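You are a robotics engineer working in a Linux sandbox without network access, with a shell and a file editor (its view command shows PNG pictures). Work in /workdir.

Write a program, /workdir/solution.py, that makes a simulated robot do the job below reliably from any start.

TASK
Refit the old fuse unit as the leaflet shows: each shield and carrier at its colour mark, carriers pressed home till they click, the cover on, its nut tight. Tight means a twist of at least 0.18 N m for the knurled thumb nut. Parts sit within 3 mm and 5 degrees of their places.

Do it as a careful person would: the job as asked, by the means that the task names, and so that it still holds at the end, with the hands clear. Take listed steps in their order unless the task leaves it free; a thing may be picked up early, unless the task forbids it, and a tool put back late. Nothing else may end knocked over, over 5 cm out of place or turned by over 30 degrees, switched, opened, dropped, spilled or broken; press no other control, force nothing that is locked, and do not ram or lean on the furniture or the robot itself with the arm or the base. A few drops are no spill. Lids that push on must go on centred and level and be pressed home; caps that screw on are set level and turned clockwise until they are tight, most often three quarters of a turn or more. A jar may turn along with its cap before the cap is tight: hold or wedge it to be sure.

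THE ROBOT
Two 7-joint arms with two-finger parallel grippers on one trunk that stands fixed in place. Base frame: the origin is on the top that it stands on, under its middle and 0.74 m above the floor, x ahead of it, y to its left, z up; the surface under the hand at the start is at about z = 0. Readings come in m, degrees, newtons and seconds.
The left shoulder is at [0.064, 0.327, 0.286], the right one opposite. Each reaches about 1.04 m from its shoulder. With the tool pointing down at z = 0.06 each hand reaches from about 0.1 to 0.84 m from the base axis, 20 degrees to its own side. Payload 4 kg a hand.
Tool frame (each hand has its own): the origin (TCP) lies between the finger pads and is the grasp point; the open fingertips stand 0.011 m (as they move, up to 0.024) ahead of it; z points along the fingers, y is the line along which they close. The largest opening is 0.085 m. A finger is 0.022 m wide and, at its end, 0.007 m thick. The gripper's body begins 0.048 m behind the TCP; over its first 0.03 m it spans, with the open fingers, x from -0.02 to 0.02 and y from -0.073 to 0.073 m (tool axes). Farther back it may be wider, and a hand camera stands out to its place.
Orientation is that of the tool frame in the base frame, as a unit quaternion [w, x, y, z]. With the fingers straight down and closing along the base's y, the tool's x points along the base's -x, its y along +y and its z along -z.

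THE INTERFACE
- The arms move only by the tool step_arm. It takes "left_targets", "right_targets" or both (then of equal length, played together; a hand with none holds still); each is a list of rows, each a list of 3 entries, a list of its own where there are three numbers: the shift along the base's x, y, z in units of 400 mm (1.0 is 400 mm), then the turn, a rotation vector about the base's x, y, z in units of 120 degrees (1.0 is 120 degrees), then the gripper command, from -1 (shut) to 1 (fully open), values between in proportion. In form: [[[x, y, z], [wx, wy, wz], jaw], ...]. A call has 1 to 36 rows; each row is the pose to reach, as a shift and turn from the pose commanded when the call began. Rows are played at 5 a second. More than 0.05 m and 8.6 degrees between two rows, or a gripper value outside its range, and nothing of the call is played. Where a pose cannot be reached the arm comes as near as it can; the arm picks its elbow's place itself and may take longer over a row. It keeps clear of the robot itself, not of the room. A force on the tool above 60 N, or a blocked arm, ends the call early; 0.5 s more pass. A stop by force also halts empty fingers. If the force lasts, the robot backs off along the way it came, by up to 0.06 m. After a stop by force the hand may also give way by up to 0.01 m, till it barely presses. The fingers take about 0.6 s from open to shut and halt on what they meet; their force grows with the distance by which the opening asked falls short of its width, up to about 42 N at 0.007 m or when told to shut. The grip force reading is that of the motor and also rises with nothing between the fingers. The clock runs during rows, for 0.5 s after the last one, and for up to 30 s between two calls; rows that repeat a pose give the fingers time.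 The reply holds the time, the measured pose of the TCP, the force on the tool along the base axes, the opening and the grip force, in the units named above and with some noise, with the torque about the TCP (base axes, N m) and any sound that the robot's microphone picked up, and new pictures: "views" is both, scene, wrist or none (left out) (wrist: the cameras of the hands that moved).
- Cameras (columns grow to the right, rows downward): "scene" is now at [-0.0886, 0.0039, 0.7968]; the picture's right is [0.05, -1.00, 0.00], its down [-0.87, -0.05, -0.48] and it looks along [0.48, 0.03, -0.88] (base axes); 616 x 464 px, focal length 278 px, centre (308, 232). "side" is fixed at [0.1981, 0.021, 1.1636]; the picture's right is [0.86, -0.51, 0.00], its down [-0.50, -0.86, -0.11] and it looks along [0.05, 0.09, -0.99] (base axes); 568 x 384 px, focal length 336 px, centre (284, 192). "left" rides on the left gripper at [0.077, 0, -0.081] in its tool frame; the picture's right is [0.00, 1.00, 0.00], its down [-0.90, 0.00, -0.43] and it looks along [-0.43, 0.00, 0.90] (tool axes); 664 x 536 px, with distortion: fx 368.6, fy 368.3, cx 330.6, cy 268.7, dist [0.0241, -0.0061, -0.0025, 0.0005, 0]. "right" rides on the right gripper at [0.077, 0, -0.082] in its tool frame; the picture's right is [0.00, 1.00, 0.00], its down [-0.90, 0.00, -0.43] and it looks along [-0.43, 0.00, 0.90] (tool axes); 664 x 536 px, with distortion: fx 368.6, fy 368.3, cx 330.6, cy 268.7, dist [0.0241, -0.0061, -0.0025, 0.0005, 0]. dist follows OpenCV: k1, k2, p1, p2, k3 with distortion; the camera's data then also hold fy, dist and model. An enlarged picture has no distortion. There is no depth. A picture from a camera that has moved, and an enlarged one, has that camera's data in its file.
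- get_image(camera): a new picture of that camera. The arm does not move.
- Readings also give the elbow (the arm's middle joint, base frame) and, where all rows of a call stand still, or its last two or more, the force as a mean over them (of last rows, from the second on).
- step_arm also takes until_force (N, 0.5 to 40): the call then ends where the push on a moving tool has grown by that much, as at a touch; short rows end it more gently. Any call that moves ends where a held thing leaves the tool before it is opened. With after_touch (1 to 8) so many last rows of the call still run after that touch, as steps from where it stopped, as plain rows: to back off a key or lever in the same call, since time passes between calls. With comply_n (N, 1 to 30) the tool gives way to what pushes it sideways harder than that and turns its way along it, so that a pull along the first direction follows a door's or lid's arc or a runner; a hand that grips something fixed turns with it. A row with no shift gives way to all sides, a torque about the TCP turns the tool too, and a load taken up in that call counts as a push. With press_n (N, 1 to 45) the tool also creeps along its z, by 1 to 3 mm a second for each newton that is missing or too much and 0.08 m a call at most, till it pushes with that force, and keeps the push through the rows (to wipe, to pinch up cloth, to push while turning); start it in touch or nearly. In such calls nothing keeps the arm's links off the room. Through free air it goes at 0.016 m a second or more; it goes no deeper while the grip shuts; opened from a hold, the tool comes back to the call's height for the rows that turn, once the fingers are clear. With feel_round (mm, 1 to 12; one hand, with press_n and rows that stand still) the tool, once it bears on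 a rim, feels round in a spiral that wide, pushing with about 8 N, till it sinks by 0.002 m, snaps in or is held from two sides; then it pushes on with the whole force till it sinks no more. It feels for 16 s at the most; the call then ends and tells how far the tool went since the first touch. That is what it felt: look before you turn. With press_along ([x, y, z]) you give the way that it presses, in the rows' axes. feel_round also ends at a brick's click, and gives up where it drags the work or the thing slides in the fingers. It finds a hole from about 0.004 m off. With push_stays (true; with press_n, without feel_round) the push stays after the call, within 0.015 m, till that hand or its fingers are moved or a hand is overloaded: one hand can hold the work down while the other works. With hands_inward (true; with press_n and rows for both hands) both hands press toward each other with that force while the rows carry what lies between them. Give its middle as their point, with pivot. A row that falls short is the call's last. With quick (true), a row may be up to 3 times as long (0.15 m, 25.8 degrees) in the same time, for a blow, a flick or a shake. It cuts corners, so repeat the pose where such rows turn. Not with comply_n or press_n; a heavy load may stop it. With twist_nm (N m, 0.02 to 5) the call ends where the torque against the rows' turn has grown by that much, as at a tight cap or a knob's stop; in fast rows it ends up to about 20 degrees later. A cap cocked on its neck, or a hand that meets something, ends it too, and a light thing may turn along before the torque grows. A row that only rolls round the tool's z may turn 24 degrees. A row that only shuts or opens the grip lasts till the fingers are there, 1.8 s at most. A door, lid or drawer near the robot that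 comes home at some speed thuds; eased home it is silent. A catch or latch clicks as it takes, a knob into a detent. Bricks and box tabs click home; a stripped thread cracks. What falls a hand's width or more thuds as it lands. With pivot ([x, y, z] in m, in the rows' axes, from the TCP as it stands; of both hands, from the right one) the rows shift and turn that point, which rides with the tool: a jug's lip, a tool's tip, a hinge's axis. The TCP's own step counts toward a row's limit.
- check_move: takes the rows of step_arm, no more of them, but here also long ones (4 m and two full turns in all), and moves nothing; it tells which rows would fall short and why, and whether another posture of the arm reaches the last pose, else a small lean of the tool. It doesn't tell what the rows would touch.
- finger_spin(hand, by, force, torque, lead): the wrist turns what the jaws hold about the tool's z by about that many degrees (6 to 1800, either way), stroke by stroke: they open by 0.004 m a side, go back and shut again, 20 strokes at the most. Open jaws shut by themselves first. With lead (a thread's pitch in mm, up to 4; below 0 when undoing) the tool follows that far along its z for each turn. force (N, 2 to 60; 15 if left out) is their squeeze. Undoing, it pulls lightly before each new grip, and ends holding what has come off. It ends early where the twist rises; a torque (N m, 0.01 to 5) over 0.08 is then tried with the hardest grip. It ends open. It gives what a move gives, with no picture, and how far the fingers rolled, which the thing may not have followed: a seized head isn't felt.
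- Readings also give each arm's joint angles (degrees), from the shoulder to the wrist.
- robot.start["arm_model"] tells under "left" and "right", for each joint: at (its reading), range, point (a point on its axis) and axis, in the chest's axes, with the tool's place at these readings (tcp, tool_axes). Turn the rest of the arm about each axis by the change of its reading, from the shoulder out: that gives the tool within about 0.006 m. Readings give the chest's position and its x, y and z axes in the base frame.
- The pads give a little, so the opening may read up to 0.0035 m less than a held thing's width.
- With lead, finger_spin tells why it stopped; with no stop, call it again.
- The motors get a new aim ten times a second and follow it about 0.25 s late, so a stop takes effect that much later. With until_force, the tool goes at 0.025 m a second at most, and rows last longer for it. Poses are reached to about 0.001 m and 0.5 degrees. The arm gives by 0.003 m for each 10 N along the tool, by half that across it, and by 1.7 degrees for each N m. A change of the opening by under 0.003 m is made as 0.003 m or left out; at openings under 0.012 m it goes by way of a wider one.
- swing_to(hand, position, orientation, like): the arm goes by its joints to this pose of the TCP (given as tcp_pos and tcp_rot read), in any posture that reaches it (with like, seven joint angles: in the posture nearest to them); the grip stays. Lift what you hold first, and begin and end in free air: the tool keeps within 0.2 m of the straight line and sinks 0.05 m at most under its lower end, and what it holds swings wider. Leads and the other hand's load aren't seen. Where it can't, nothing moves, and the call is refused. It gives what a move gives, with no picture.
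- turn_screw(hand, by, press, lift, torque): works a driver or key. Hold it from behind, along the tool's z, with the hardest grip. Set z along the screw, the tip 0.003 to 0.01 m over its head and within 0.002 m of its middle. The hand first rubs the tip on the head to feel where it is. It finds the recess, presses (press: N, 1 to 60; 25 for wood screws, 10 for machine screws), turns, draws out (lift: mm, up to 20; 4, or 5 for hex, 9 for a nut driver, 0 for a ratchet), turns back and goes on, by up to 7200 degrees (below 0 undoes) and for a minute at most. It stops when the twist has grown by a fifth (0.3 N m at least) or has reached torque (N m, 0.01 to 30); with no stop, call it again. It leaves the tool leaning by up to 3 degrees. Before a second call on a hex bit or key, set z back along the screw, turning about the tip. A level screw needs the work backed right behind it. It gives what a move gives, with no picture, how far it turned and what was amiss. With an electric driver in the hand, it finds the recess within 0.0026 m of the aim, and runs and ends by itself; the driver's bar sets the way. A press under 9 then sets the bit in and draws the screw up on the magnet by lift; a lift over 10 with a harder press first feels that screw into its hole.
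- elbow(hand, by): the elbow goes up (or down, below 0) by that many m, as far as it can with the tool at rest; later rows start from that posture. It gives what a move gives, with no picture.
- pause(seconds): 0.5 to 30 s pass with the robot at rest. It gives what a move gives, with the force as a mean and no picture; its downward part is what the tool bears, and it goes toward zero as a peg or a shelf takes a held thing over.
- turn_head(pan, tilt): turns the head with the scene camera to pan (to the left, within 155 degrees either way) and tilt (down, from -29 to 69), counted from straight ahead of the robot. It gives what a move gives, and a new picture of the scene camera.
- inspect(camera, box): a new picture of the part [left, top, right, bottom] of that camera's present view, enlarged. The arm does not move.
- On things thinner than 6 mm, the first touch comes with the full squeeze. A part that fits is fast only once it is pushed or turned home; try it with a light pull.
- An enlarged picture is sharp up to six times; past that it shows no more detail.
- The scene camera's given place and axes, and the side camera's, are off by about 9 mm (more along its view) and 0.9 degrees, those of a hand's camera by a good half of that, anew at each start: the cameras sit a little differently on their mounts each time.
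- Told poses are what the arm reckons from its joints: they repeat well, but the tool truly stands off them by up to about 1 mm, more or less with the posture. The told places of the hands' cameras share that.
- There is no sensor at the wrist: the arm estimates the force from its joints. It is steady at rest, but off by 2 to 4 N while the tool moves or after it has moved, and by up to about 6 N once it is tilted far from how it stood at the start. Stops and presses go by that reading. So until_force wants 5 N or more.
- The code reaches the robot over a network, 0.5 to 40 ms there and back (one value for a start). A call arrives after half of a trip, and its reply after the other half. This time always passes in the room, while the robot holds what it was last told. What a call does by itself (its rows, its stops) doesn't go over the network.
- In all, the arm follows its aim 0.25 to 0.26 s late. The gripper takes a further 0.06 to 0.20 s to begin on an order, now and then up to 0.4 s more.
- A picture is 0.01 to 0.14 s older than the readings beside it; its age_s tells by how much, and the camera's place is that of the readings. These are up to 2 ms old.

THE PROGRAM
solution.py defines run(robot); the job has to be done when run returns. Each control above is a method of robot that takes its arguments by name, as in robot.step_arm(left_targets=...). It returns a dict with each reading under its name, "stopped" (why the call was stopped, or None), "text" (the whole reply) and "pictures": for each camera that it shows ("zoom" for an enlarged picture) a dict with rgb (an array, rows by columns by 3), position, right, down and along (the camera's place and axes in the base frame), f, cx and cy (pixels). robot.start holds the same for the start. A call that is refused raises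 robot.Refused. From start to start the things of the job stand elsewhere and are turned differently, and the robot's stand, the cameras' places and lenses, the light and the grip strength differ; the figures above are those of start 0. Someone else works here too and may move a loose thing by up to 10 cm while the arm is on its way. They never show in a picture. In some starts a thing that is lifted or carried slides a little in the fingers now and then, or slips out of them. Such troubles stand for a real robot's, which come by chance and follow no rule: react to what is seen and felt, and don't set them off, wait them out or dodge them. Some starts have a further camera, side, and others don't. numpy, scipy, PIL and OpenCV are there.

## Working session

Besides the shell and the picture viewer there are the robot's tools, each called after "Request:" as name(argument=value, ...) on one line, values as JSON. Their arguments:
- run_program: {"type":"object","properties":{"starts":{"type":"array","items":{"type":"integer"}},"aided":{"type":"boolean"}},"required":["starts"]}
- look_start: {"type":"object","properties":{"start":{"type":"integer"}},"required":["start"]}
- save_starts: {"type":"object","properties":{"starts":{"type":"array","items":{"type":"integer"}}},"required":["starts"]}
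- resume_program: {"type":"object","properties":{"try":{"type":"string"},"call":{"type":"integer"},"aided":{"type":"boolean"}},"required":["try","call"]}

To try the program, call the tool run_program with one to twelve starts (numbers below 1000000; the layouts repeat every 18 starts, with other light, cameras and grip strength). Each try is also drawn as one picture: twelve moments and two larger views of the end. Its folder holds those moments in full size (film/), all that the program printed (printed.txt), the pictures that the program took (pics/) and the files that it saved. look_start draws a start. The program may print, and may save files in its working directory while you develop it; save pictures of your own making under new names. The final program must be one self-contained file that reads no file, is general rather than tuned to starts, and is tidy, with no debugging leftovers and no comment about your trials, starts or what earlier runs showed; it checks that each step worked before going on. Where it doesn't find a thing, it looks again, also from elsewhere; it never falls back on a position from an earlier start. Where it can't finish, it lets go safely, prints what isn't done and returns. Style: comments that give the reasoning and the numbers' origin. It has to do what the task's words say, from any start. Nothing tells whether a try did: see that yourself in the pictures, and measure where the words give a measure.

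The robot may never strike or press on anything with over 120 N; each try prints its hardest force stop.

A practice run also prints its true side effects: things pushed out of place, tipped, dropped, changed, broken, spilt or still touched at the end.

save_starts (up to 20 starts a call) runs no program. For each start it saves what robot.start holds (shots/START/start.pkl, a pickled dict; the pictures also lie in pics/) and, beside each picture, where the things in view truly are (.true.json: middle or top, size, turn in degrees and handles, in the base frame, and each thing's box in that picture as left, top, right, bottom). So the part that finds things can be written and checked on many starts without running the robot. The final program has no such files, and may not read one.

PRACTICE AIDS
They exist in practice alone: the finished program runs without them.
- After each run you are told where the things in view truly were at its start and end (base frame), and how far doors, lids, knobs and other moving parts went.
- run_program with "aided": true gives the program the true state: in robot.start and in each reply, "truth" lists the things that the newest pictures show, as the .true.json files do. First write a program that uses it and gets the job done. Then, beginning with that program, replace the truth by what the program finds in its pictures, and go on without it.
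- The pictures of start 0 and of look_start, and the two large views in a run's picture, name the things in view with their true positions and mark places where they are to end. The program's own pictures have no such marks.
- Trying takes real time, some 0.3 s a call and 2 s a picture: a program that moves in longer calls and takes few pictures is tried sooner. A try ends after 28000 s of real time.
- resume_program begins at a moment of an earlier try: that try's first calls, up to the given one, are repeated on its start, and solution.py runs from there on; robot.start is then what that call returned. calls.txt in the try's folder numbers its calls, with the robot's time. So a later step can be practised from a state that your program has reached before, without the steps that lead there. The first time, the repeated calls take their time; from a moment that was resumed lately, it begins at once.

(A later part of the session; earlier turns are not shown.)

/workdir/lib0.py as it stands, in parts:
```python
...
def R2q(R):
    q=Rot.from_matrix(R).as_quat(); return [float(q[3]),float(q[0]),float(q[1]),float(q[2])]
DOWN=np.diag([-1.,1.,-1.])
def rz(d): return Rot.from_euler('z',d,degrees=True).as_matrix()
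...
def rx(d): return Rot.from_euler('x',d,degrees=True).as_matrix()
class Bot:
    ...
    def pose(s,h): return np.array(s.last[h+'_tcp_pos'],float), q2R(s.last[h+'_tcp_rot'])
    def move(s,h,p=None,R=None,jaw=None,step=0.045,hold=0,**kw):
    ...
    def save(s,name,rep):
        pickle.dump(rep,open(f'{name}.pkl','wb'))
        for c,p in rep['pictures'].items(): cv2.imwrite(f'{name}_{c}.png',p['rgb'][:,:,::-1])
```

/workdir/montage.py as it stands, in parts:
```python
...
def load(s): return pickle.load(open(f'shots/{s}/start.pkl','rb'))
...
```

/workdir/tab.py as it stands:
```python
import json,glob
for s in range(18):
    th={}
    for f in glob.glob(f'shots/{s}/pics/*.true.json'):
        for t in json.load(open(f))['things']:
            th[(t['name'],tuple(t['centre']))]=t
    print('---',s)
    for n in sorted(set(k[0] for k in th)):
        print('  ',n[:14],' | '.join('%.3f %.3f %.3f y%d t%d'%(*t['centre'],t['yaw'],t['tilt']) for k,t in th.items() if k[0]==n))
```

View /workdir/v/a.png

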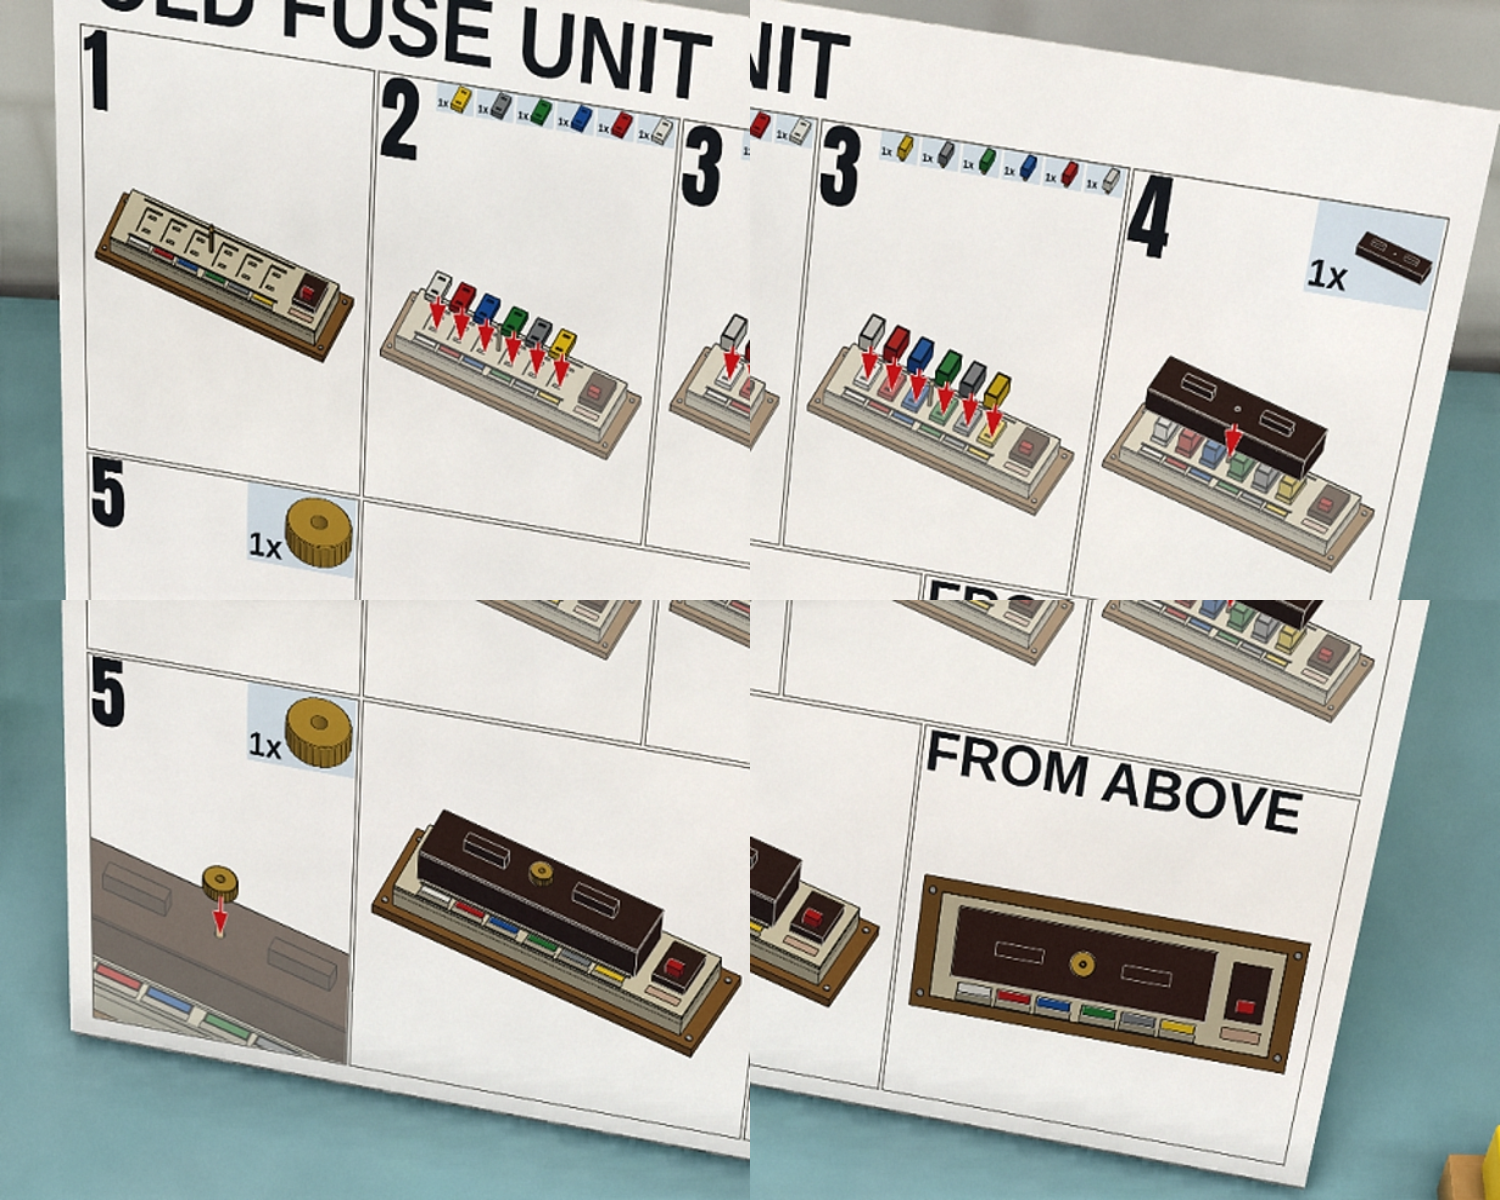

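View /workdir/v/b.png

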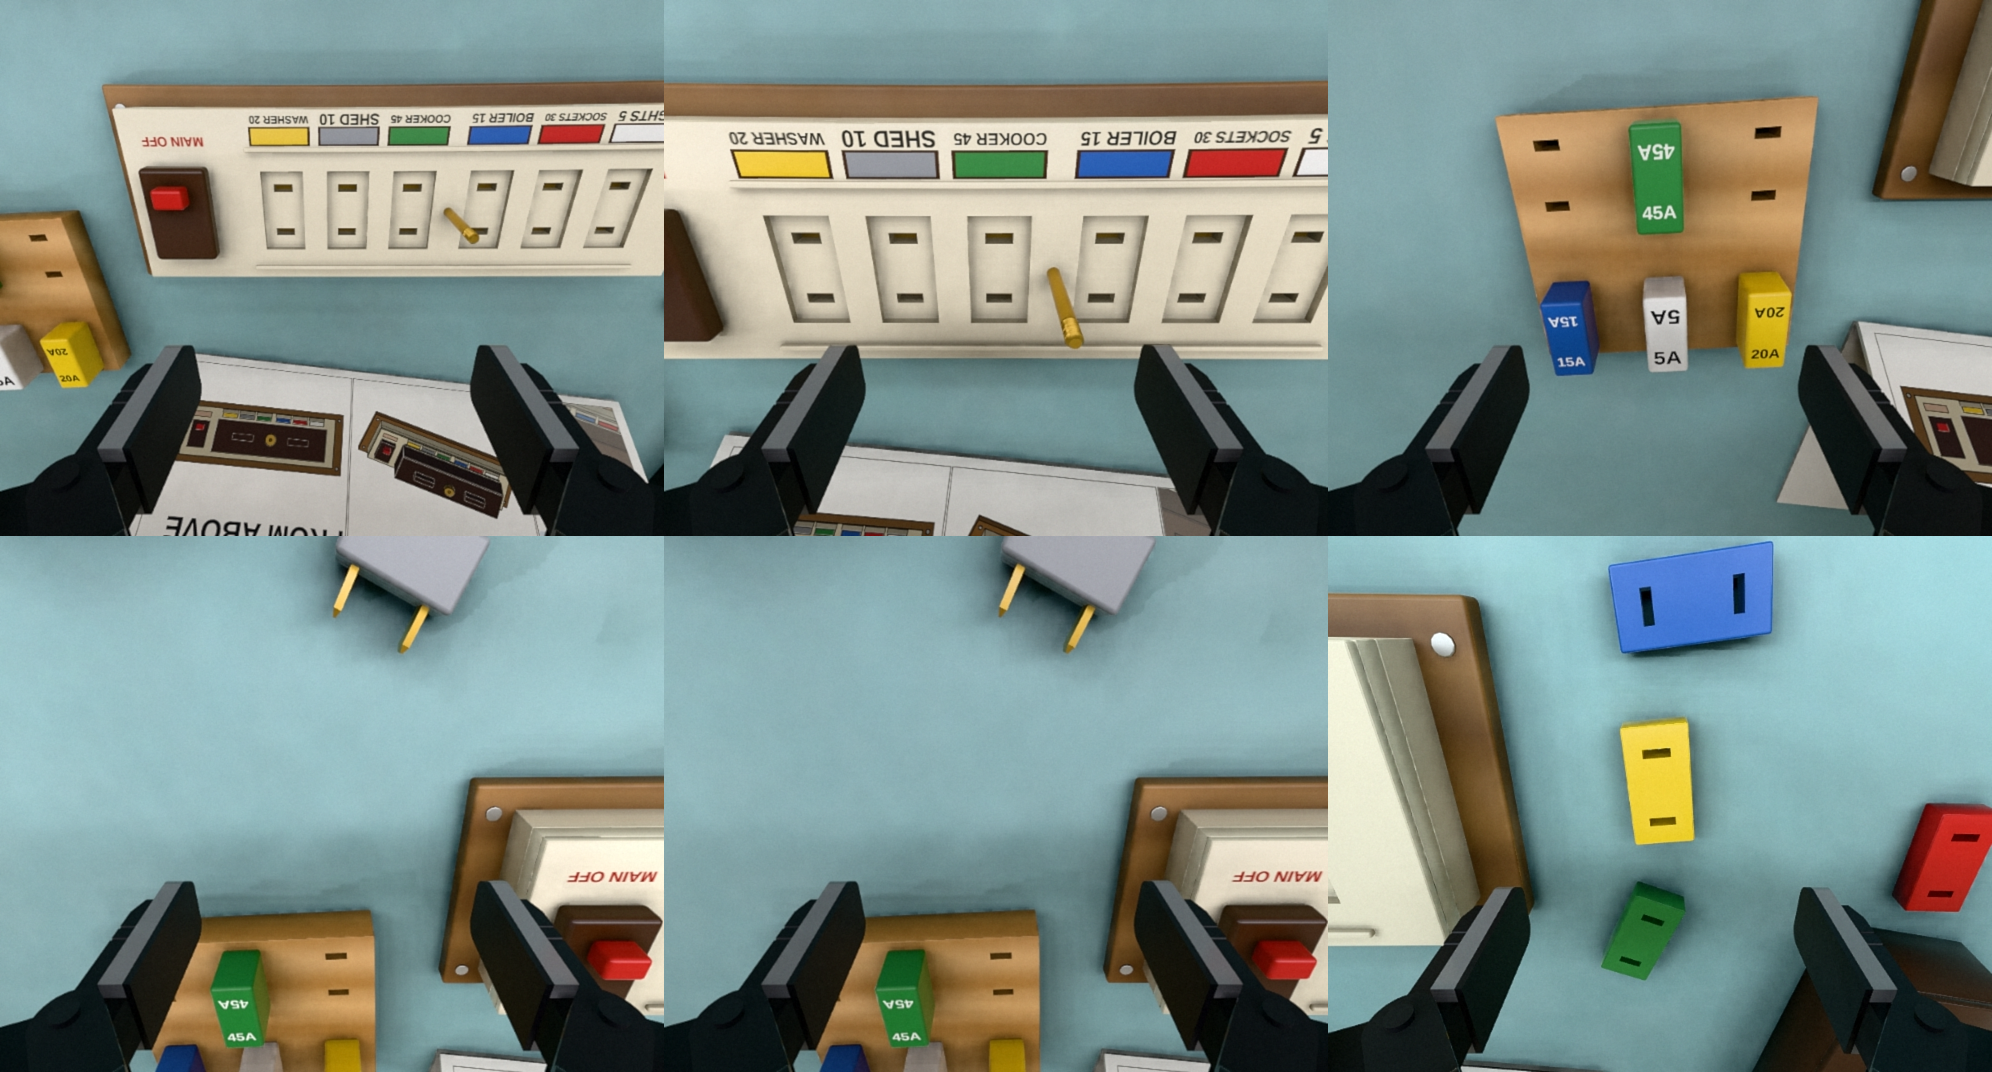

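```bash
cd /workdir/runs/002_start0; python3 -c "
import pickle
for n in ['c1','n1']:
    d=pickle.load(open(n+'.pkl','rb')); print(d['text']); print(d.keys()); print(d['pictures']['right']['position'])
"; tail -c 1500 printed.txt; ls pics
```

```text
taken
dict_keys(['stopped', 'text', 'taken', 'truth', 'pictures'])
[ 0.1527 -0.2182  0.1778]
taken
dict_keys(['stopped', 'text', 'taken', 'truth', 'pictures'])
[ 0.1528 -0.219   0.178 ]
mb nut', 'centre': [0.196, -0.419, 0.008], 'size': [0.026, 0.026, 0.015], 'yaw': -61.0, 'tilt': 0, 'foot_top_z': [0.0, 0.015]}, {'name': 'fuse unit leaflet', 'centre': [0.564, 0.055, 0.133], 'size': [0.42, 0.193, 0.265], 'yaw': -98.0, 'tilt': 0, 'foot_top_z': [0.0, 0.265]}, {'name': 'carrier holder', 'centre': [0.38, -0.268, 0.011], 'size': [0.15, 0.14, 0.022], 'yaw': -87.0, 'tilt': 0, 'foot_top_z': [0.0, 0.022]}]
time_s: 4.1
left_tcp_pos: [0.439, 0.3206, 0.3825]
left_tcp_rot: [0.001, -0.001, 1.0, 0.0]
left_ft_force: [0.6, -0.3, -0.7]
left_torque: [0.07, 0.08, 0.04]
left_gripper_width: 0.0853
left_grip_force: 0.1
left_joint angles: [126.8, -40.9, 73.8, 84.5, 40.6, 104.7, 134.4]
left_elbow: [0.23, 0.541, 0.6081]
right_tcp_pos: [0.3009, 0.0, 0.1994]
right_tcp_rot: [0.0, 0.0, 1.0, -0.001]
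right_ft_force: [1.4, -0.8, 0.3]
right_torque: [0.07, 0.1, -0.02]
right_gripper_width: 0.0853
right_grip_force: 0.2
right_joint angles: [24.3, 26.1, -41.7, 101.8, 19.8, 59.8, 106.8]
right_elbow: [0.2278, -0.262, 0.6659]
right joints allow a turn about the tool's z of: [360.0, -120.0]
chest position: [0.0002, 0.0, 0.2859]
chest axes: [[1.0, 0.0001, 0.0], [-0.0001, 1.0, 0.0], [0.0, 0.0, 1.0]]
head pan, tilt: [3.1, 61.2]
3.33 times; it has an f, cx and cy of its own {'position': array([0.2234, 0.0507, 0.1919]), 'right': array([-7.0e-04,  1.0e+00, -1.7e-03]), 'down': array([0.9033, 0.0014, 0.4291]), 'along': array([ 0.4291, -0.0013, -0.9033]), 'f': 1225.7, 'cx': 334.1, 'cy': 395.9, 'age_s': 0.136}
000_left.json
000_left.png
000_right.json
000_right.png
000_scene.json
000_scene.png
000_side.json
000_side.png
002_zoom.json
002_zoom.png
003_zoom.json
003_zoom.png
004_zoom.json
004_zoom.png
005_zoom.json
005_zoom.png
006_zoom.json
006_zoom.png
007_zoom.json
007_zoom.png
009_right.json
009_right.png
012_right.json
012_right.png
013_zoom.json
013_zoom.png
015_right.json
015_right.png
018_right.json
018_right.png
020_right.json
020_right.png
021_zoom.json
021_zoom.png
023_left.json
023_left.png
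027_left.json
027_left.png
```

View /workdir/runs/002_start0/film.png

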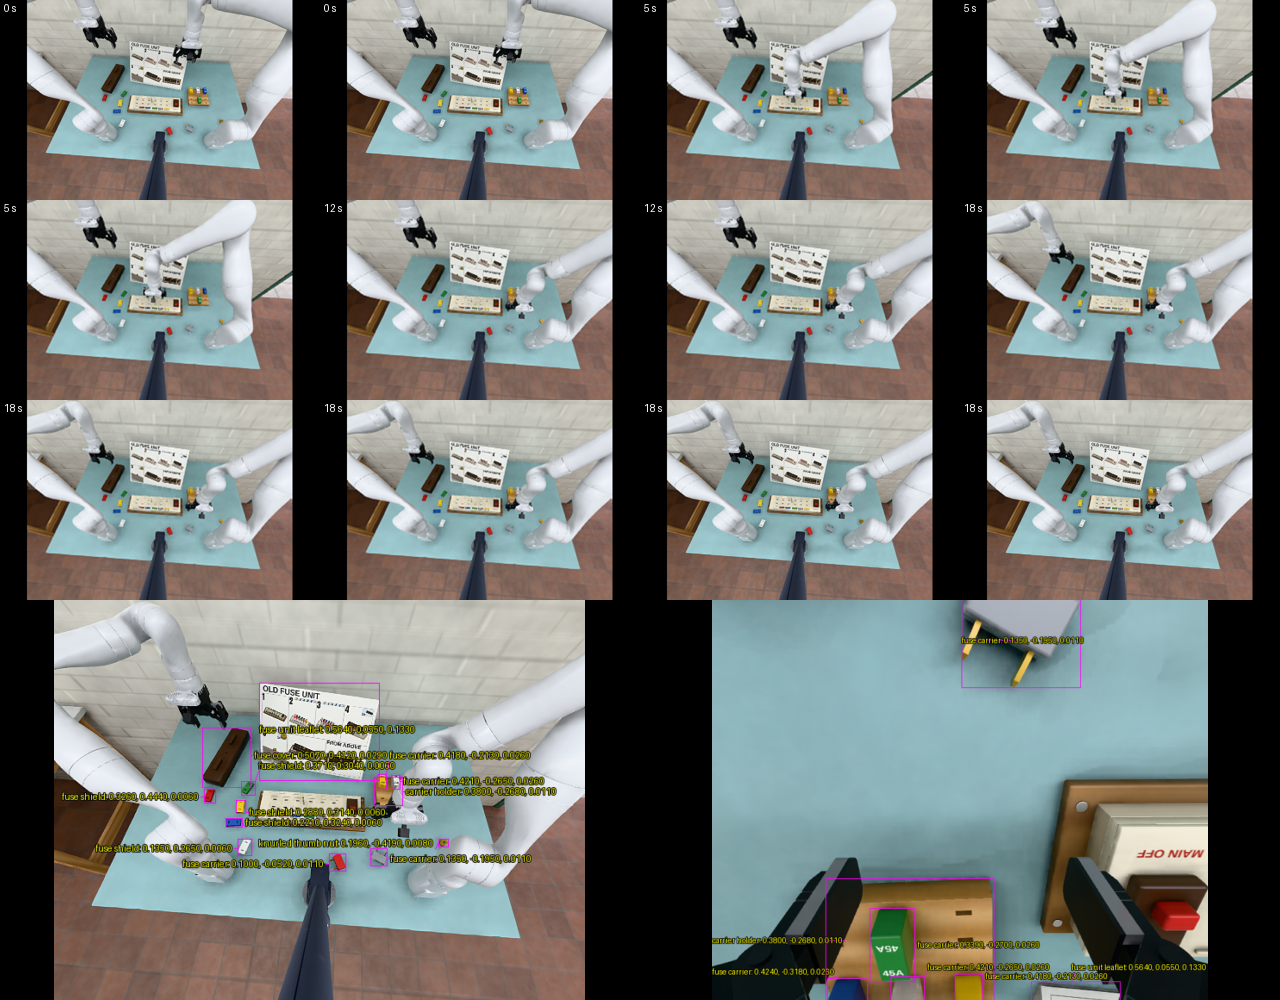

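```bash
cd /workdir
cat > kin.py <<'E'
import numpy as np, math
from scipy.spatial.transform import Rotation as Rot
def skew(a): return np.array([[0,-a[2],a[1]],[a[2],0,-a[0]],[-a[1],a[0],0]],float)
class Chain:
    def __init__(s,start,hand):
        m=start['arm_model'][hand]; c=np.array(start['chest position']); A=np.array(start['chest axes']).T
        s.at=np.radians(m['at']); s.lim=np.radians(m['range'])
        s.pt=np.array(m['point'])@A.T+c; ax=np.array(m['axis'])@A.T; s.ax=ax/np.linalg.norm(ax,axis=1)[:,None]
        s.tcp=A@np.array(m['tcp'])+c; s.R=Rot.from_matrix(A@np.array(m['tool_axes']).T).as_matrix()
        s.K=[skew(a) for a in s.ax]; s.K2=[k@k for k in s.K]
    def fk(s,q):
        q=np.atleast_2d(q); n=len(q); d=q-s.at
        R=np.tile(np.eye(3),(n,1,1)); t=np.zeros((n,3)); P=np.empty((n,7,3)); X=np.empty((n,7,3))
        for i in range(7):
            P[:,i]=R@s.pt[i]+t; X[:,i]=R@s.ax[i]
            Ri=np.eye(3)+np.sin(d[:,i])[:,None,None]*s.K[i]+(1-np.cos(d[:,i]))[:,None,None]*s.K2[i]
            R=R@Ri; t=P[:,i]-R@s.pt[i]
        return R@s.tcp+t,R@s.R,P,X
E
python3 -c "
from kin import *
import pickle
np.set_printoptions(precision=4,suppress=True)
d=pickle.load(open('shots/0/start.pkl','rb'))
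c=Chain(d,'right')
print(c.fk(np.radians([24.3, 26.1, -41.7, 101.8, 19.8, 59.8, 106.8]))[:2])
for h in ('left','right'):
  c=Chain(d,h)
  for x in c.fk(np.zeros(7)): print(x[0])
for s in range(18):
  d=pickle.load(open(f'shots/{s}/start.pkl','rb')); print(s,d['left_joint angles'],d['right_joint angles'], Chain(d,'left').pt[0])
import json,glob
print(set((t['name'],tuple(t['size'])) for f in glob.glob('shots/*/pics/*.true.json') for t in json.load(open(f))['things']))
"

```

```text
(array([[0.3003, 0.0002, 0.1992]]), array([[[-1.    , -0.0013, -0.0011],
        [-0.0013,  1.    , -0.0024],
        [ 0.0011, -0.0024, -1.    ]]]))
[0.0601 0.3286 1.3305]
[[-1.      0.      0.    ]
 [-0.     -1.     -0.0001]
 [ 0.     -0.0001  1.    ]]
[[0.0602 0.33   0.1576]
 [0.0602 0.3354 0.2859]
 [0.0602 0.3418 0.4963]
 [0.0601 0.3354 0.7066]
 [0.0601 0.329  0.9151]
 [0.0601 0.3288 1.021 ]
 [0.0601 0.3287 1.1884]]
[[ 0.      0.     -1.    ]
 [ 0.      1.      0.    ]
 [ 0.      0.      1.    ]
 [ 0.0001  1.     -0.    ]
 [ 0.0001  0.0001  1.    ]
 [ 0.      1.     -0.    ]
 [ 0.     -0.0001  1.    ]]
[ 0.0604 -0.3287  1.3305]
[[-1.     -0.0002  0.0001]
 [ 0.0002 -1.     -0.0001]
 [ 0.0001 -0.0001  1.    ]]
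[[ 0.0602 -0.33    0.1576]
 [ 0.0602 -0.3354  0.2859]
 [ 0.0602 -0.3417  0.4963]
 [ 0.0602 -0.3354  0.7067]
 [ 0.0602 -0.329   0.9151]
 [ 0.0603 -0.3289  1.021 ]
 [ 0.0603 -0.3287  1.1884]]
[[ 0.      0.      1.    ]
 [ 0.0001  1.      0.    ]
 [-0.      0.     -1.    ]
 [ 0.0001  1.      0.    ]
 [-0.0001  0.0001 -1.    ]
 [ 0.0001  1.      0.0001]
 [-0.0001  0.0001 -1.    ]]
0 [126.8, -40.9, 73.8, 84.5, 40.6, 104.7, 134.4] [4.0, 22.3, -36.3, 83.8, 13.3, 78.3, 139.0] [0.0602 0.33   0.1576]
1 [7.8, 9.9, 39.1, 96.0, -6.4, 76.3, -147.6] [39.8, 17.5, -4.9, 84.1, 1.5, 78.5, 135.3] [0.06   0.33   0.1576]
2 [36.6, 29.0, -4.6, 53.5, 2.2, 97.6, 139.7] [-12.7, 26.6, 31.0, 78.6, -13.6, 78.4, -136.4] [0.0603 0.3301 0.1577]
3 [130.9, -37.1, 78.4, 103.6, 36.3, 85.9, 121.7] [17.7, 22.8, -21.4, 79.3, 8.3, 79.5, 141.1] [0.0599 0.3301 0.1572]
4 [-19.5, 21.1, 29.1, 79.9, -10.2, 81.6, -131.6] [46.5, 21.8, -0.1, 81.8, 0.0, 76.4, 133.3] [0.0602 0.3299 0.1575]
5 [41.3, 38.2, -12.1, 40.8, 7.7, 101.5, 130.5] [-1.9, 6.0, 31.4, 90.3, -3.1, 84.5, -146.6] [0.0602 0.3298 0.1576]
6 [24.8, 12.5, -17.7, 87.2, 3.7, 80.9, 137.5] [-39.8, 33.8, -75.9, 92.3, 33.2, 80.3, 140.2] [0.0602 0.3301 0.1574]
7 [31.8, 41.5, -8.2, 47.9, 5.5, 90.9, 142.1] [111.9, -39.3, 75.0, 100.2, 37.7, 91.4, 140.1] [0.0601 0.3302 0.1575]
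8 [-8.1, 5.8, 24.3, 90.0, -2.4, 84.7, -147.5] [50.0, 23.3, 1.7, 68.4, -0.7, 88.3, 131.6] [0.0601 0.3299 0.1576]
9 [-14.9, 15.2, 31.1, 79.4, -7.8, 87.5, -134.6] [52.1, 26.3, 2.4, 75.2, -1.1, 78.4, 130.2] [0.0602 0.33   0.1574]
10 [25.8, 28.4, -22.4, 56.4, 10.6, 96.9, 135.6] [28.8, 18.8, 62.2, 79.1, -16.5, 91.7, -148.4] [0.06   0.33   0.1574]
11 [40.1, 38.6, -15.4, 37.8, 9.8, 104.6, 130.1] [-52.4, 6.2, 22.2, 99.7, -2.5, 74.8, -104.9] [0.0602 0.3299 0.1574]
12 [26.9, 39.2, -14.4, 48.7, 9.0, 92.7, 142.3] [108.2, -31.5, 62.1, 98.2, 27.8, 96.9, 133.7] [0.0598 0.3299 0.1574]
13 [26.2, 29.0, -22.7, 55.6, 10.8, 97.3, 135.0] [108.6, -36.2, 74.0, 97.2, 34.7, 93.4, 144.2] [0.0599 0.33   0.1576]
14 [6.8, 12.3, 32.8, 93.2, -6.8, 76.6, -153.0] [46.9, 37.6, 1.4, 47.5, -0.9, 94.9, 134.1] [0.0601 0.3301 0.1575]
15 [46.2, 36.9, 3.9, 39.5, -2.4, 103.7, 136.3] [-20.4, 3.4, 16.5, 88.6, -1.1, 88.1, -143.1] [0.0601 0.3302 0.1576]
16 [-1.3, 17.3, -36.0, 84.1, 10.1, 81.9, 145.1] [10.1, 7.9, -28.7, 87.2, 3.8, 85.8, 141.1] [0.06   0.33   0.1575]
17 [-47.4, 33.8, -99.8, 95.6, 33.3, 90.7, 126.1] [-6.7, 17.6, -43.7, 79.9, 12.0, 87.2, 143.8] [0.0601 0.3301 0.1574]
{('knurled thumb nut', (0.026, 0.026, 0.015)), ('fuse carrier', (0.022, 0.048, 0.044)), ('fuse shield', (0.026, 0.052, 0.012)), ('fuse cover', (0.27, 0.074, 0.058)), ('fuse unit leaflet', (0.42, 0.193, 0.265)), ('carrier holder', (0.15, 0.14, 0.022))}
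```

```bash
cd /workdir; cat > kin.py <<'E'
import numpy as np, math
from scipy.spatial.transform import Rotation as Rot
def skew(a): return np.array([[0,-a[2],a[1]],[a[2],0,-a[0]],[-a[1],a[0],0]],float)
def wrap(a): return (a+np.pi)%(2*np.pi)-np.pi
class Chain:
    def __init__(s,start,hand):
        m=start['arm_model'][hand]; c=np.array(start['chest position']); A=np.array(start['chest axes']).T
        s.at=np.radians(m['at']); s.lim=np.radians(m['range'])
        s.pt=np.array(m['point'])@A.T+c; ax=np.array(m['axis'])@A.T; s.ax=ax/np.linalg.norm(ax,axis=1)[:,None]
        s.tcp=A@np.array(m['tcp'])+c; s.R=Rot.from_matrix(A@np.array(m['tool_axes']).T).as_matrix()
        s.K=[skew(a) for a in s.ax]; s.K2=[k@k for k in s.K]
        p,R,P,X=[v[0] for v in s.fk(np.zeros(7))]
        s.R0=R; s.sign=np.sign(X.sum(1)); s.S=np.array([P[0,0],P[0,1],P[1,2]])
        s.L=(P[3,2]-P[1,2],P[5,2]-P[3,2],p[2]-P[5,2])
    def fk(s,q):
        q=np.atleast_2d(q); n=len(q); d=q-s.at
        R=np.tile(np.eye(3),(n,1,1)); t=np.zeros((n,3)); P=np.empty((n,7,3)); X=np.empty((n,7,3))
        for i in range(7):
            P[:,i]=R@s.pt[i]+t; X[:,i]=R@s.ax[i]
            Ri=np.eye(3)+np.sin(d[:,i])[:,None,None]*s.K[i]+(1-np.cos(d[:,i]))[:,None,None]*s.K2[i]
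            R=R@Ri; t=P[:,i]-R@s.pt[i]
        return R@s.tcp+t,R@s.R,P,X
    def refine(s,q,p,R,n=4):
        for k in range(n+1):
            pp,RR,P,X=s.fk(q)
            e=np.hstack([p-pp,0.3*Rot.from_matrix(R@RR.transpose(0,2,1)).as_rotvec()])
            if k==n: return q,np.linalg.norm(e,axis=1)
            J=np.concatenate([np.cross(X,pp[:,None]-P),0.3*X],2)
            q=q+(J@np.linalg.solve(J.transpose(0,2,1)@J+1e-5*np.eye(6),e[...,None]))[...,0]
    def ik(s,p,R,swivel=np.radians([0,-15,15,-30,30,-45,45])):
        L1,L2,L3=s.L; v=p-L3*R[:,2]-s.S; d=np.linalg.norm(v)
        if not 0.2<d<L1+L2-0.002: return np.zeros((0,7))
        u=v/d; n1=np.array([0,0,1.])-u[2]*u; n1/=np.linalg.norm(n1); n2=np.cross(u,n1)
        a=(d*d+L1*L1-L2*L2)/(2*d); r=math.sqrt(L1*L1-a*a)
        E=a*u+r*(np.cos(swivel)[:,None]*n1+np.sin(swivel)[:,None]*n2)
        e1=E/L1; e2=(v-E)/L2; y=np.cross(e1,e2); y/=np.linalg.norm(y,axis=1)[:,None]
        R3=np.stack([np.cross(y,e1),y,e1],2); R4=np.stack([np.cross(y,e2),y,e2],2)
        def zyz(M): return np.stack([np.arctan2(M[:,1,2],M[:,0,2]),np.arccos(np.clip(M[:,2,2],-1,1)),np.arctan2(M[:,2,1],-M[:,2,0])],1)
        def flip(t): return t*[1,-1,1]+[np.pi,0,np.pi]
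        A=zyz(R3); B=zyz(R4.transpose(0,2,1)@R@s.R0.T); t4=np.full((len(A),1),math.acos(e1[0]@e2[0]))
        q=np.vstack([np.hstack([a_,t4,b_]) for a_ in (A,flip(A)) for b_ in (B,flip(B))])*s.sign
        q,e=s.refine(wrap(q),p,R); q=wrap(q)
        return q[(e<1e-4)&(q>s.lim[:,0]).all(1)&(q<s.lim[:,1]).all(1)]
E
cat > ex2.py <<'E'
def run(robot):
    np.set_printoptions(precision=1,suppress=True)
    b=Bot(robot); C={h:Chain(robot.start,h) for h in ('left','right')}
    def go(h,p,R,pick=None,verbose=False):
        p=np.array(p); Q=C[h].ik(p,R); q0=np.radians(b.last[h+'_joint angles'])
        if not len(Q): print('no ik',p); return False
        cost=np.abs(Q[:,2])*0.5+np.abs(Q[:,4])*0.5+(np.abs(Q[:,6])>2.9)*3
        q=Q[np.argmin(cost)] if pick is None else Q[np.argmin(np.abs(Q[:,2]-np.radians(pick))+np.abs(Q[:,4])*0.1)]
        t=b.last['time_s']
        try: b.last=robot.swing_to(hand=h,position=list(map(float,p)),orientation=R2q(R),like=list(map(float,np.degrees(q))))
        except robot.Refused as e: print('REFUSED',p,e); return False
        pp,RR=b.pose(h)
        print(h,'want',np.degrees(q),'got',b.last[h+'_joint angles'],'err',(pp-p)*1000,Rot.from_matrix(RR@R.T).as_rotvec(degrees=True),'dt %.1f'%(b.last['time_s']-t),b.last['stopped'])
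        if verbose: print(b.last['text'])
        return True
    k=0
    def snap(h,name):
        r=robot.get_image(camera=h); r['pose']=b.pose(h); b.save(name,r)
    go('right',[0.35,-0.3,0.33],rz(-90)@DOWN,verbose=True)
    go('left',[0.35,0.45,0.33],rz(90)@DOWN)
    for yaw,p in [(-90,(0.29,0.05,0.25)),(-90,(0.29,0.10,0.16)),(-90,(0.29,0.0,0.16)),(-90,(0.29,-0.06,0.14)),(-135,(0.27,0.03,0.18)),(-180,(0.26,0.05,0.16)),(-180,(0.26,-0.05,0.16)),(-180,(0.26,0.13,0.16)),(-270,(0.29,0.1,0.2)),(-270,(0.29,0.0,0.16)),(-180,(0.26,0.05,0.25)),(-90,(0.29,0.05,0.25)),(0,(0.30,0.05,0.22)),(0,(0.30,0.12,0.15))]:
        if go('right',p,rz(yaw)@DOWN): snap('right',f'u{k}'); k+=1
    # elbow choice
    for pk in (-40,0,40):
        go('right',[0.35,-0.1,0.2],rz(-90)@DOWN,pick=pk)
        b.move('right',[0.35,-0.1,0.12]); print('after step',b.last['right_joint angles'],b.pose('right')[0]*1000)
        b.move('right',[0.35,-0.1,0.2]); print('after step',b.last['right_joint angles'],b.pose('right')[0]*1000)
    print(robot.check_move(right_targets=[[[-0.5,-0.4,-0.2],[0,0,0],1]])['text'])
    # profile of the right gripper, seen by the left camera
    go('right',[0.33,-0.1,0.2],rz(-90)@DOWN)
    Rl=rx(-90)@rz(90)@DOWN
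    for a in (-90,-65):
        Rl=rx(a)@rz(-90)@DOWN
        print(Rl)
    Rl=rx(-70)@rz(-90)@DOWN
    go('left',[0.33,0.3,0.3],Rl)
    go('left',[0.33,0.12,0.22],Rl)
    snap('left','g0')
    go('right',[0.33,-0.1,0.2],rz(-180)@DOWN)
    snap('left','g1')
    go('right',[0.33,-0.1,0.2],rz(-270)@DOWN)
    snap('left','g2')
    b.move('right',jaw=0.2,hold=4); print(b.last['right_gripper_width']); snap('left','g3')
    b.move('right',jaw=-1,hold=4); print(b.last['right_gripper_width']); snap('left','g4')
    go('right',[0.33,-0.1,0.2],rz(-180)@DOWN)
    snap('left','g5')
E
cat lib0.py kin.py ex2.py > solution.py
```

```text
(no output)
```

Request:
run_program(starts=[0])

```text
start 0: the program ran to its end; ended at 99 s after 54 calls; force stops 0; side effects: none; picture: runs/003_start0/film.png
truly, at the start (base frame, m): fuse shield middle [0.135, 0.265, 0.006], turned -104.0 degrees; fuse shield middle [0.326, 0.444, 0.006], turned -92.0 degrees; fuse shield middle [0.221, 0.324, 0.006], turned -173.0 degrees; fuse shield middle [0.371, 0.304, 0.006], turned -113.0 degrees; fuse shield middle [0.186, 0.497, 0.006], turned -147.0 degrees; fuse shield middle [0.288, 0.314, 0.006], turned -85.0 degrees; fuse cover middle [0.507, 0.412, 0.029], turned -12.0 degrees; fuse carrier middle [0.421, -0.265, 0.026], turned -87.0 degrees; fuse carrier middle [0.1, -0.052, 0.011], turned 116.0 degrees; fuse carrier middle [0.424, -0.318, 0.026], turned -87.0 degrees; fuse carrier middle [0.339, -0.27, 0.026], turned -87.0 degrees; fuse carrier middle [0.135, -0.195, 0.011], turned -26.0 degrees; fuse carrier middle [0.418, -0.213, 0.026], turned -87.0 degrees; knurled thumb nut middle [0.196, -0.419, 0.008], turned -61.0 degrees; fuse unit leaflet middle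 [0.564, 0.055, 0.133], turned -98.0 degrees; carrier holder middle [0.38, -0.268, 0.011], turned -87.0 degrees
truly, at the end (base frame, m): fuse shield middle [0.135, 0.265, 0.006], turned -104.0 degrees; fuse shield middle [0.326, 0.444, 0.006], turned -92.0 degrees; fuse shield middle [0.221, 0.324, 0.006], turned -173.0 degrees; fuse shield middle [0.371, 0.304, 0.006], turned -113.0 degrees; fuse shield middle [0.186, 0.497, 0.006], turned -147.0 degrees; fuse shield middle [0.288, 0.314, 0.006], turned -85.0 degrees; fuse cover middle [0.507, 0.412, 0.029], turned -12.0 degrees; fuse carrier middle [0.421, -0.265, 0.026], turned -87.0 degrees; fuse carrier middle [0.1, -0.052, 0.011], turned 116.0 degrees; fuse carrier middle [0.424, -0.318, 0.026], turned -87.0 degrees; fuse carrier middle [0.339, -0.27, 0.026], turned -87.0 degrees; fuse carrier middle [0.135, -0.195, 0.011], turned -26.0 degrees; fuse carrier middle [0.418, -0.213, 0.026], turned -87.0 degrees; knurled thumb nut middle [0.196, -0.419, 0.008], turned -61.0 degrees; carrier holder middle [0.38, -0.268, 0.011], turned -87.0 degrees; fuse unit leaflet middle [0.564, 0.055, 0.133], turned -98.0 degrees
want [ 57.6  23.6   0.   93.2  -0.   63.2 122.4] got [56.4, 23.8, -1.6, 92.9, 0.6, 63.4, 121.7] err [0.  0.  0.2] [-0.1  0.1 -0.2] dt 5.3 None
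right want [ 61.8  35.6   0.   86.9  -0.   57.5 118.2] got [60.2, 35.8, -2.5, 86.5, 1.6, 57.8, 116.8] err [ 0.4  0.3 -0.2] [-0.1  0.2 -0.2] dt 1.5 None
right want [  6.8  20.7 -41.2 108.6  16.2  56.6  34.8] got [7.4, 20.5, -40.3, 108.6, 15.8, 56.6, 35.3] err [-0.1 -0.5 -0.3] [-0.2 -0.  -0. ] dt 4.8 None
after step [12.8, 28.4, -34.9, 115.5, 23.6, 43.1, 28.1] [349.8 -99.3 119.8]
after step [7.3, 20.2, -40.2, 108.7, 15.6, 56.4, 35.6] [ 350.2 -100.8  201. ]
right want [ 38.3  15.6   0.  109.6  -0.   54.7  51.8] got [36.9, 15.7, -1.8, 109.5, 0.6, 54.9, 51.0] err [-0.3  0.1  0. ] [-0.1  0.1 -0.2] dt 2.5 None
after step [36.5, 24.0, -2.2, 116.3, 1.4, 40.1, 50.4] [ 350.3 -100.9  119.4]
after step [35.9, 15.7, -3.2, 109.3, 1.1, 55.0, 50.4] [350.  -98.6 201.3]
right want [ 71.1  18.1  42.2 110.7 -14.5  56.5  67.8] got [70.9, 18.2, 42.2, 110.7, -14.7, 56.6, 68.1] err [ 0.3 -0.4 -0.3] [-0.   0.2 -0.2] dt 2.7 None
after step [66.0, 26.8, 37.8, 117.3, -23.7, 43.7, 76.2] [ 350.5 -100.1  120.4]
after step [70.6, 17.8, 41.5, 110.9, -14.3, 56.4, 67.4] [348.6 -99.7 200.6]
right hand would fall short: row 1 (row 1: joint 4 at its end (1 is at the shoulder); short by 0.058 m and 0.0 degrees; no clear posture reaches the last pose from here; it does with the tool turned by [-11.0, 11.0, 0.0] degrees about the base axes)
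right want [ 40.3  13.8   0.1 112.2  -0.   53.9  49.8] got [39.3, 14.1, -1.1, 111.9, 0.4, 54.4, 49.3] err [ 0.1  0.2 -0.1] [-0.2  0.2 -0.2] dt 2.6 None
[[-0.  1.  0.]
 [ 0.  0. -1.]
 [-1. -0. -0.]]
[[-0.   1.   0. ]
 [ 0.4  0.  -0.9]
 [-0.9 -0.  -0.4]]
left want [-44.2  27.    0.1 117.2 -42.6  96.1 -24.9] got [-43.6, 27.0, 0.9, 117.2, -42.8, 96.4, -24.5] err [-0.2 -0.1  0.2] [-0.1 -0.2 -0. ] dt 7.7 None
left want [-16.8  33.6   0.1 137.5 -70.2  72.9  -8.9] got [-16.9, 33.6, -0.1, 137.5, -70.3, 72.7, -9.1] err [ 0.  -0.3 -0.3] [0.1 0.1 0.1] dt 2.1 None
right want [ 40.3  13.8   0.1 112.2  -0.   53.9 -40.2] got [40.6, 13.8, 0.6, 112.2, -0.4, 54.1, -39.8] err [-0.1  0.1  0.1] [ 0.1  0.2 -0. ] dt 5.2 None
right want [  40.3   13.8    0.1  112.2   -0.    53.9 -130.2] got [40.8, 13.8, 1.0, 112.3, -0.5, 54.0, -129.7] err [ 0.  -0.2 -0.2] [ 0.1  0.2 -0.2] dt 5.2 None
0.0512
0.0
right want [ 40.3  13.8   0.1 112.2  -0.   53.9 -40.2] got [38.8, 14.0, -1.8, 112.1, 0.6, 54.0, -40.8] err [ 0.1  0.3 -0.4] [-0.1 -0.   0.1] dt 5.2 None
```

```bash
cd /workdir/runs/003_start0; head -c 2500 printed.txt; python3 -c "
import cv2,numpy as np
a=[cv2.imread(f'g{i}_left.png') for i in range(6)]
cv2.imwrite('/workdir/v/a.png',np.vstack([np.hstack(a[:3]),np.hstack(a[3:])]))
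import glob
a=[cv2.resize(cv2.imread(f'u{i}_right.png'),None,fx=.6,fy=.6) for i in range(12)]
cv2.imwrite('/workdir/v/b.png',np.vstack([np.hstack(a[i:i+4]) for i in (0,4,8)]))
"
```

```text
right want [  5.8  -2.2   0.1 104.4   0.   77.7  84.3] got [0.1, -1.9, -5.2, 104.2, -0.3, 77.8, 84.9] err [ 0.   0.1 -0.3] [0.2 0.1 0.2] dt 3.5 None
time_s: 3.5
left_tcp_pos: [0.439, 0.3206, 0.3825]
left_tcp_rot: [0.001, -0.001, 1.0, 0.0]
left_ft_force: [0.2, -0.1, 0.1]
left_torque: [0.02, 0.06, 0.0]
left_gripper_width: 0.0853
left_grip_force: 0.0
left_joint angles: [126.8, -40.9, 73.7, 84.5, 40.6, 104.7, 134.4]
left_elbow: [0.23, 0.541, 0.6081]
right_tcp_pos: [0.35, -0.2999, 0.3297]
right_tcp_rot: [-0.002, 0.706, 0.708, 0.001]
right_ft_force: [1.2, 0.6, -0.5]
right_torque: [-0.12, 0.13, -0.19]
right_gripper_width: 0.0853
right_grip_force: 0.0
right_joint angles: [0.1, -1.9, -5.2, 104.2, -0.3, 77.8, 84.9]
right_elbow: [0.0461, -0.3349, 0.706]
chest position: [0.0002, 0.0, 0.2859]
chest axes: [[1.0, 0.0, 0.0], [0.0, 1.0, 0.0], [0.0, 0.0, 1.0]]
head pan, tilt: [3.1, 61.2]
left want [-22.6   0.9   0.1 101.4   0.   77.7 112.7] got [-8.2, 0.5, 14.6, 101.9, -0.1, 77.5, 112.7] err [ 0.5 -0.6 -0.6] [ 0.1 -0.1  0.1] dt 7.3 None
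right want [58.7 21.3  0.  90.8 -0.  67.9 31.3] got [56.6, 21.5, -2.8, 90.8, 1.0, 67.8, 30.7] err [-0.3  0.2 -0.9] [-0.   0.2  0.3] dt 3.4 None
right want [61.7 32.3  0.  90.9 -0.  56.8 28.3] got [60.7, 32.4, -1.5, 91.0, 0.7, 56.8, 27.9] err [-0.3 -0.4 -0.8] [-0.   0.2  0.2] dt 1.3 None
right want [ 55.   22.8   0.  107.7  -0.   49.5  35. ] got [53.1, 22.7, -2.3, 107.8, 0.8, 49.4, 34.5] err [-0.4 -0.6  0.3] [0.2 0.1 0.2] dt 1.4 None
right want [ 49.4  19.8   0.  117.8  -0.   42.4  40.6] got [47.3, 19.8, -2.3, 117.8, 0.8, 42.4, 40.2] err [ 0.  -0.3  0.5] [0.2 0.2 0.2] dt 1.2 None
right want [ 59.6  22.7   0.  103.3  -0.   54.  -14.6] got [60.1, 22.7, 0.7, 103.2, -0.3, 54.2, -14.1] err [ 0.3 -0.1  0.3] [0.  0.  0.1] dt 3.5 None
right want [ 62.1  25.8   0.  102.6  -0.   51.6 -62.1] got [62.0, 25.8, -0.1, 102.6, 0.0, 51.6, -61.9] err [-0.5  0.4  0.2] [-0.   0.1  0.1] dt 3.2 None
right want [ 54.3  16.5   0.  117.9  -0.   45.6 -54.2] got [54.3, 16.4, 0.3, 118.1, -0.3, 45.5, -53.6] err [ 0.2 -0.6 -0.1] [0.1 0.  0.2] dt 1.4 None
right want [ 66.4  33.9  -0.   87.9  -0.   58.2 -66.4] got [66.0, 33.9, -0.6, 87.8, 0.4, 58.3, -66.5] err [-0.7  0.2 -0.1] [-0.1 -0.   0.2] dt 2.0 None
right want [  61.7   29.5    0.    87.4   -0.    63.  -151.7] got [62.8, 29.4, 1.9, 87.7, -1.1, 62.8, -150.8] err [ 0.1 -0.4 -0.4] [ 0.2  0.  -0.2] dt 5.0 None
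right want [  55.    22.8    0.   107.7   -0.    49.5 -144.9] got [56.7, 22.6, 2.6, 107.9, -1.5, 49.3, -143.5] err
```

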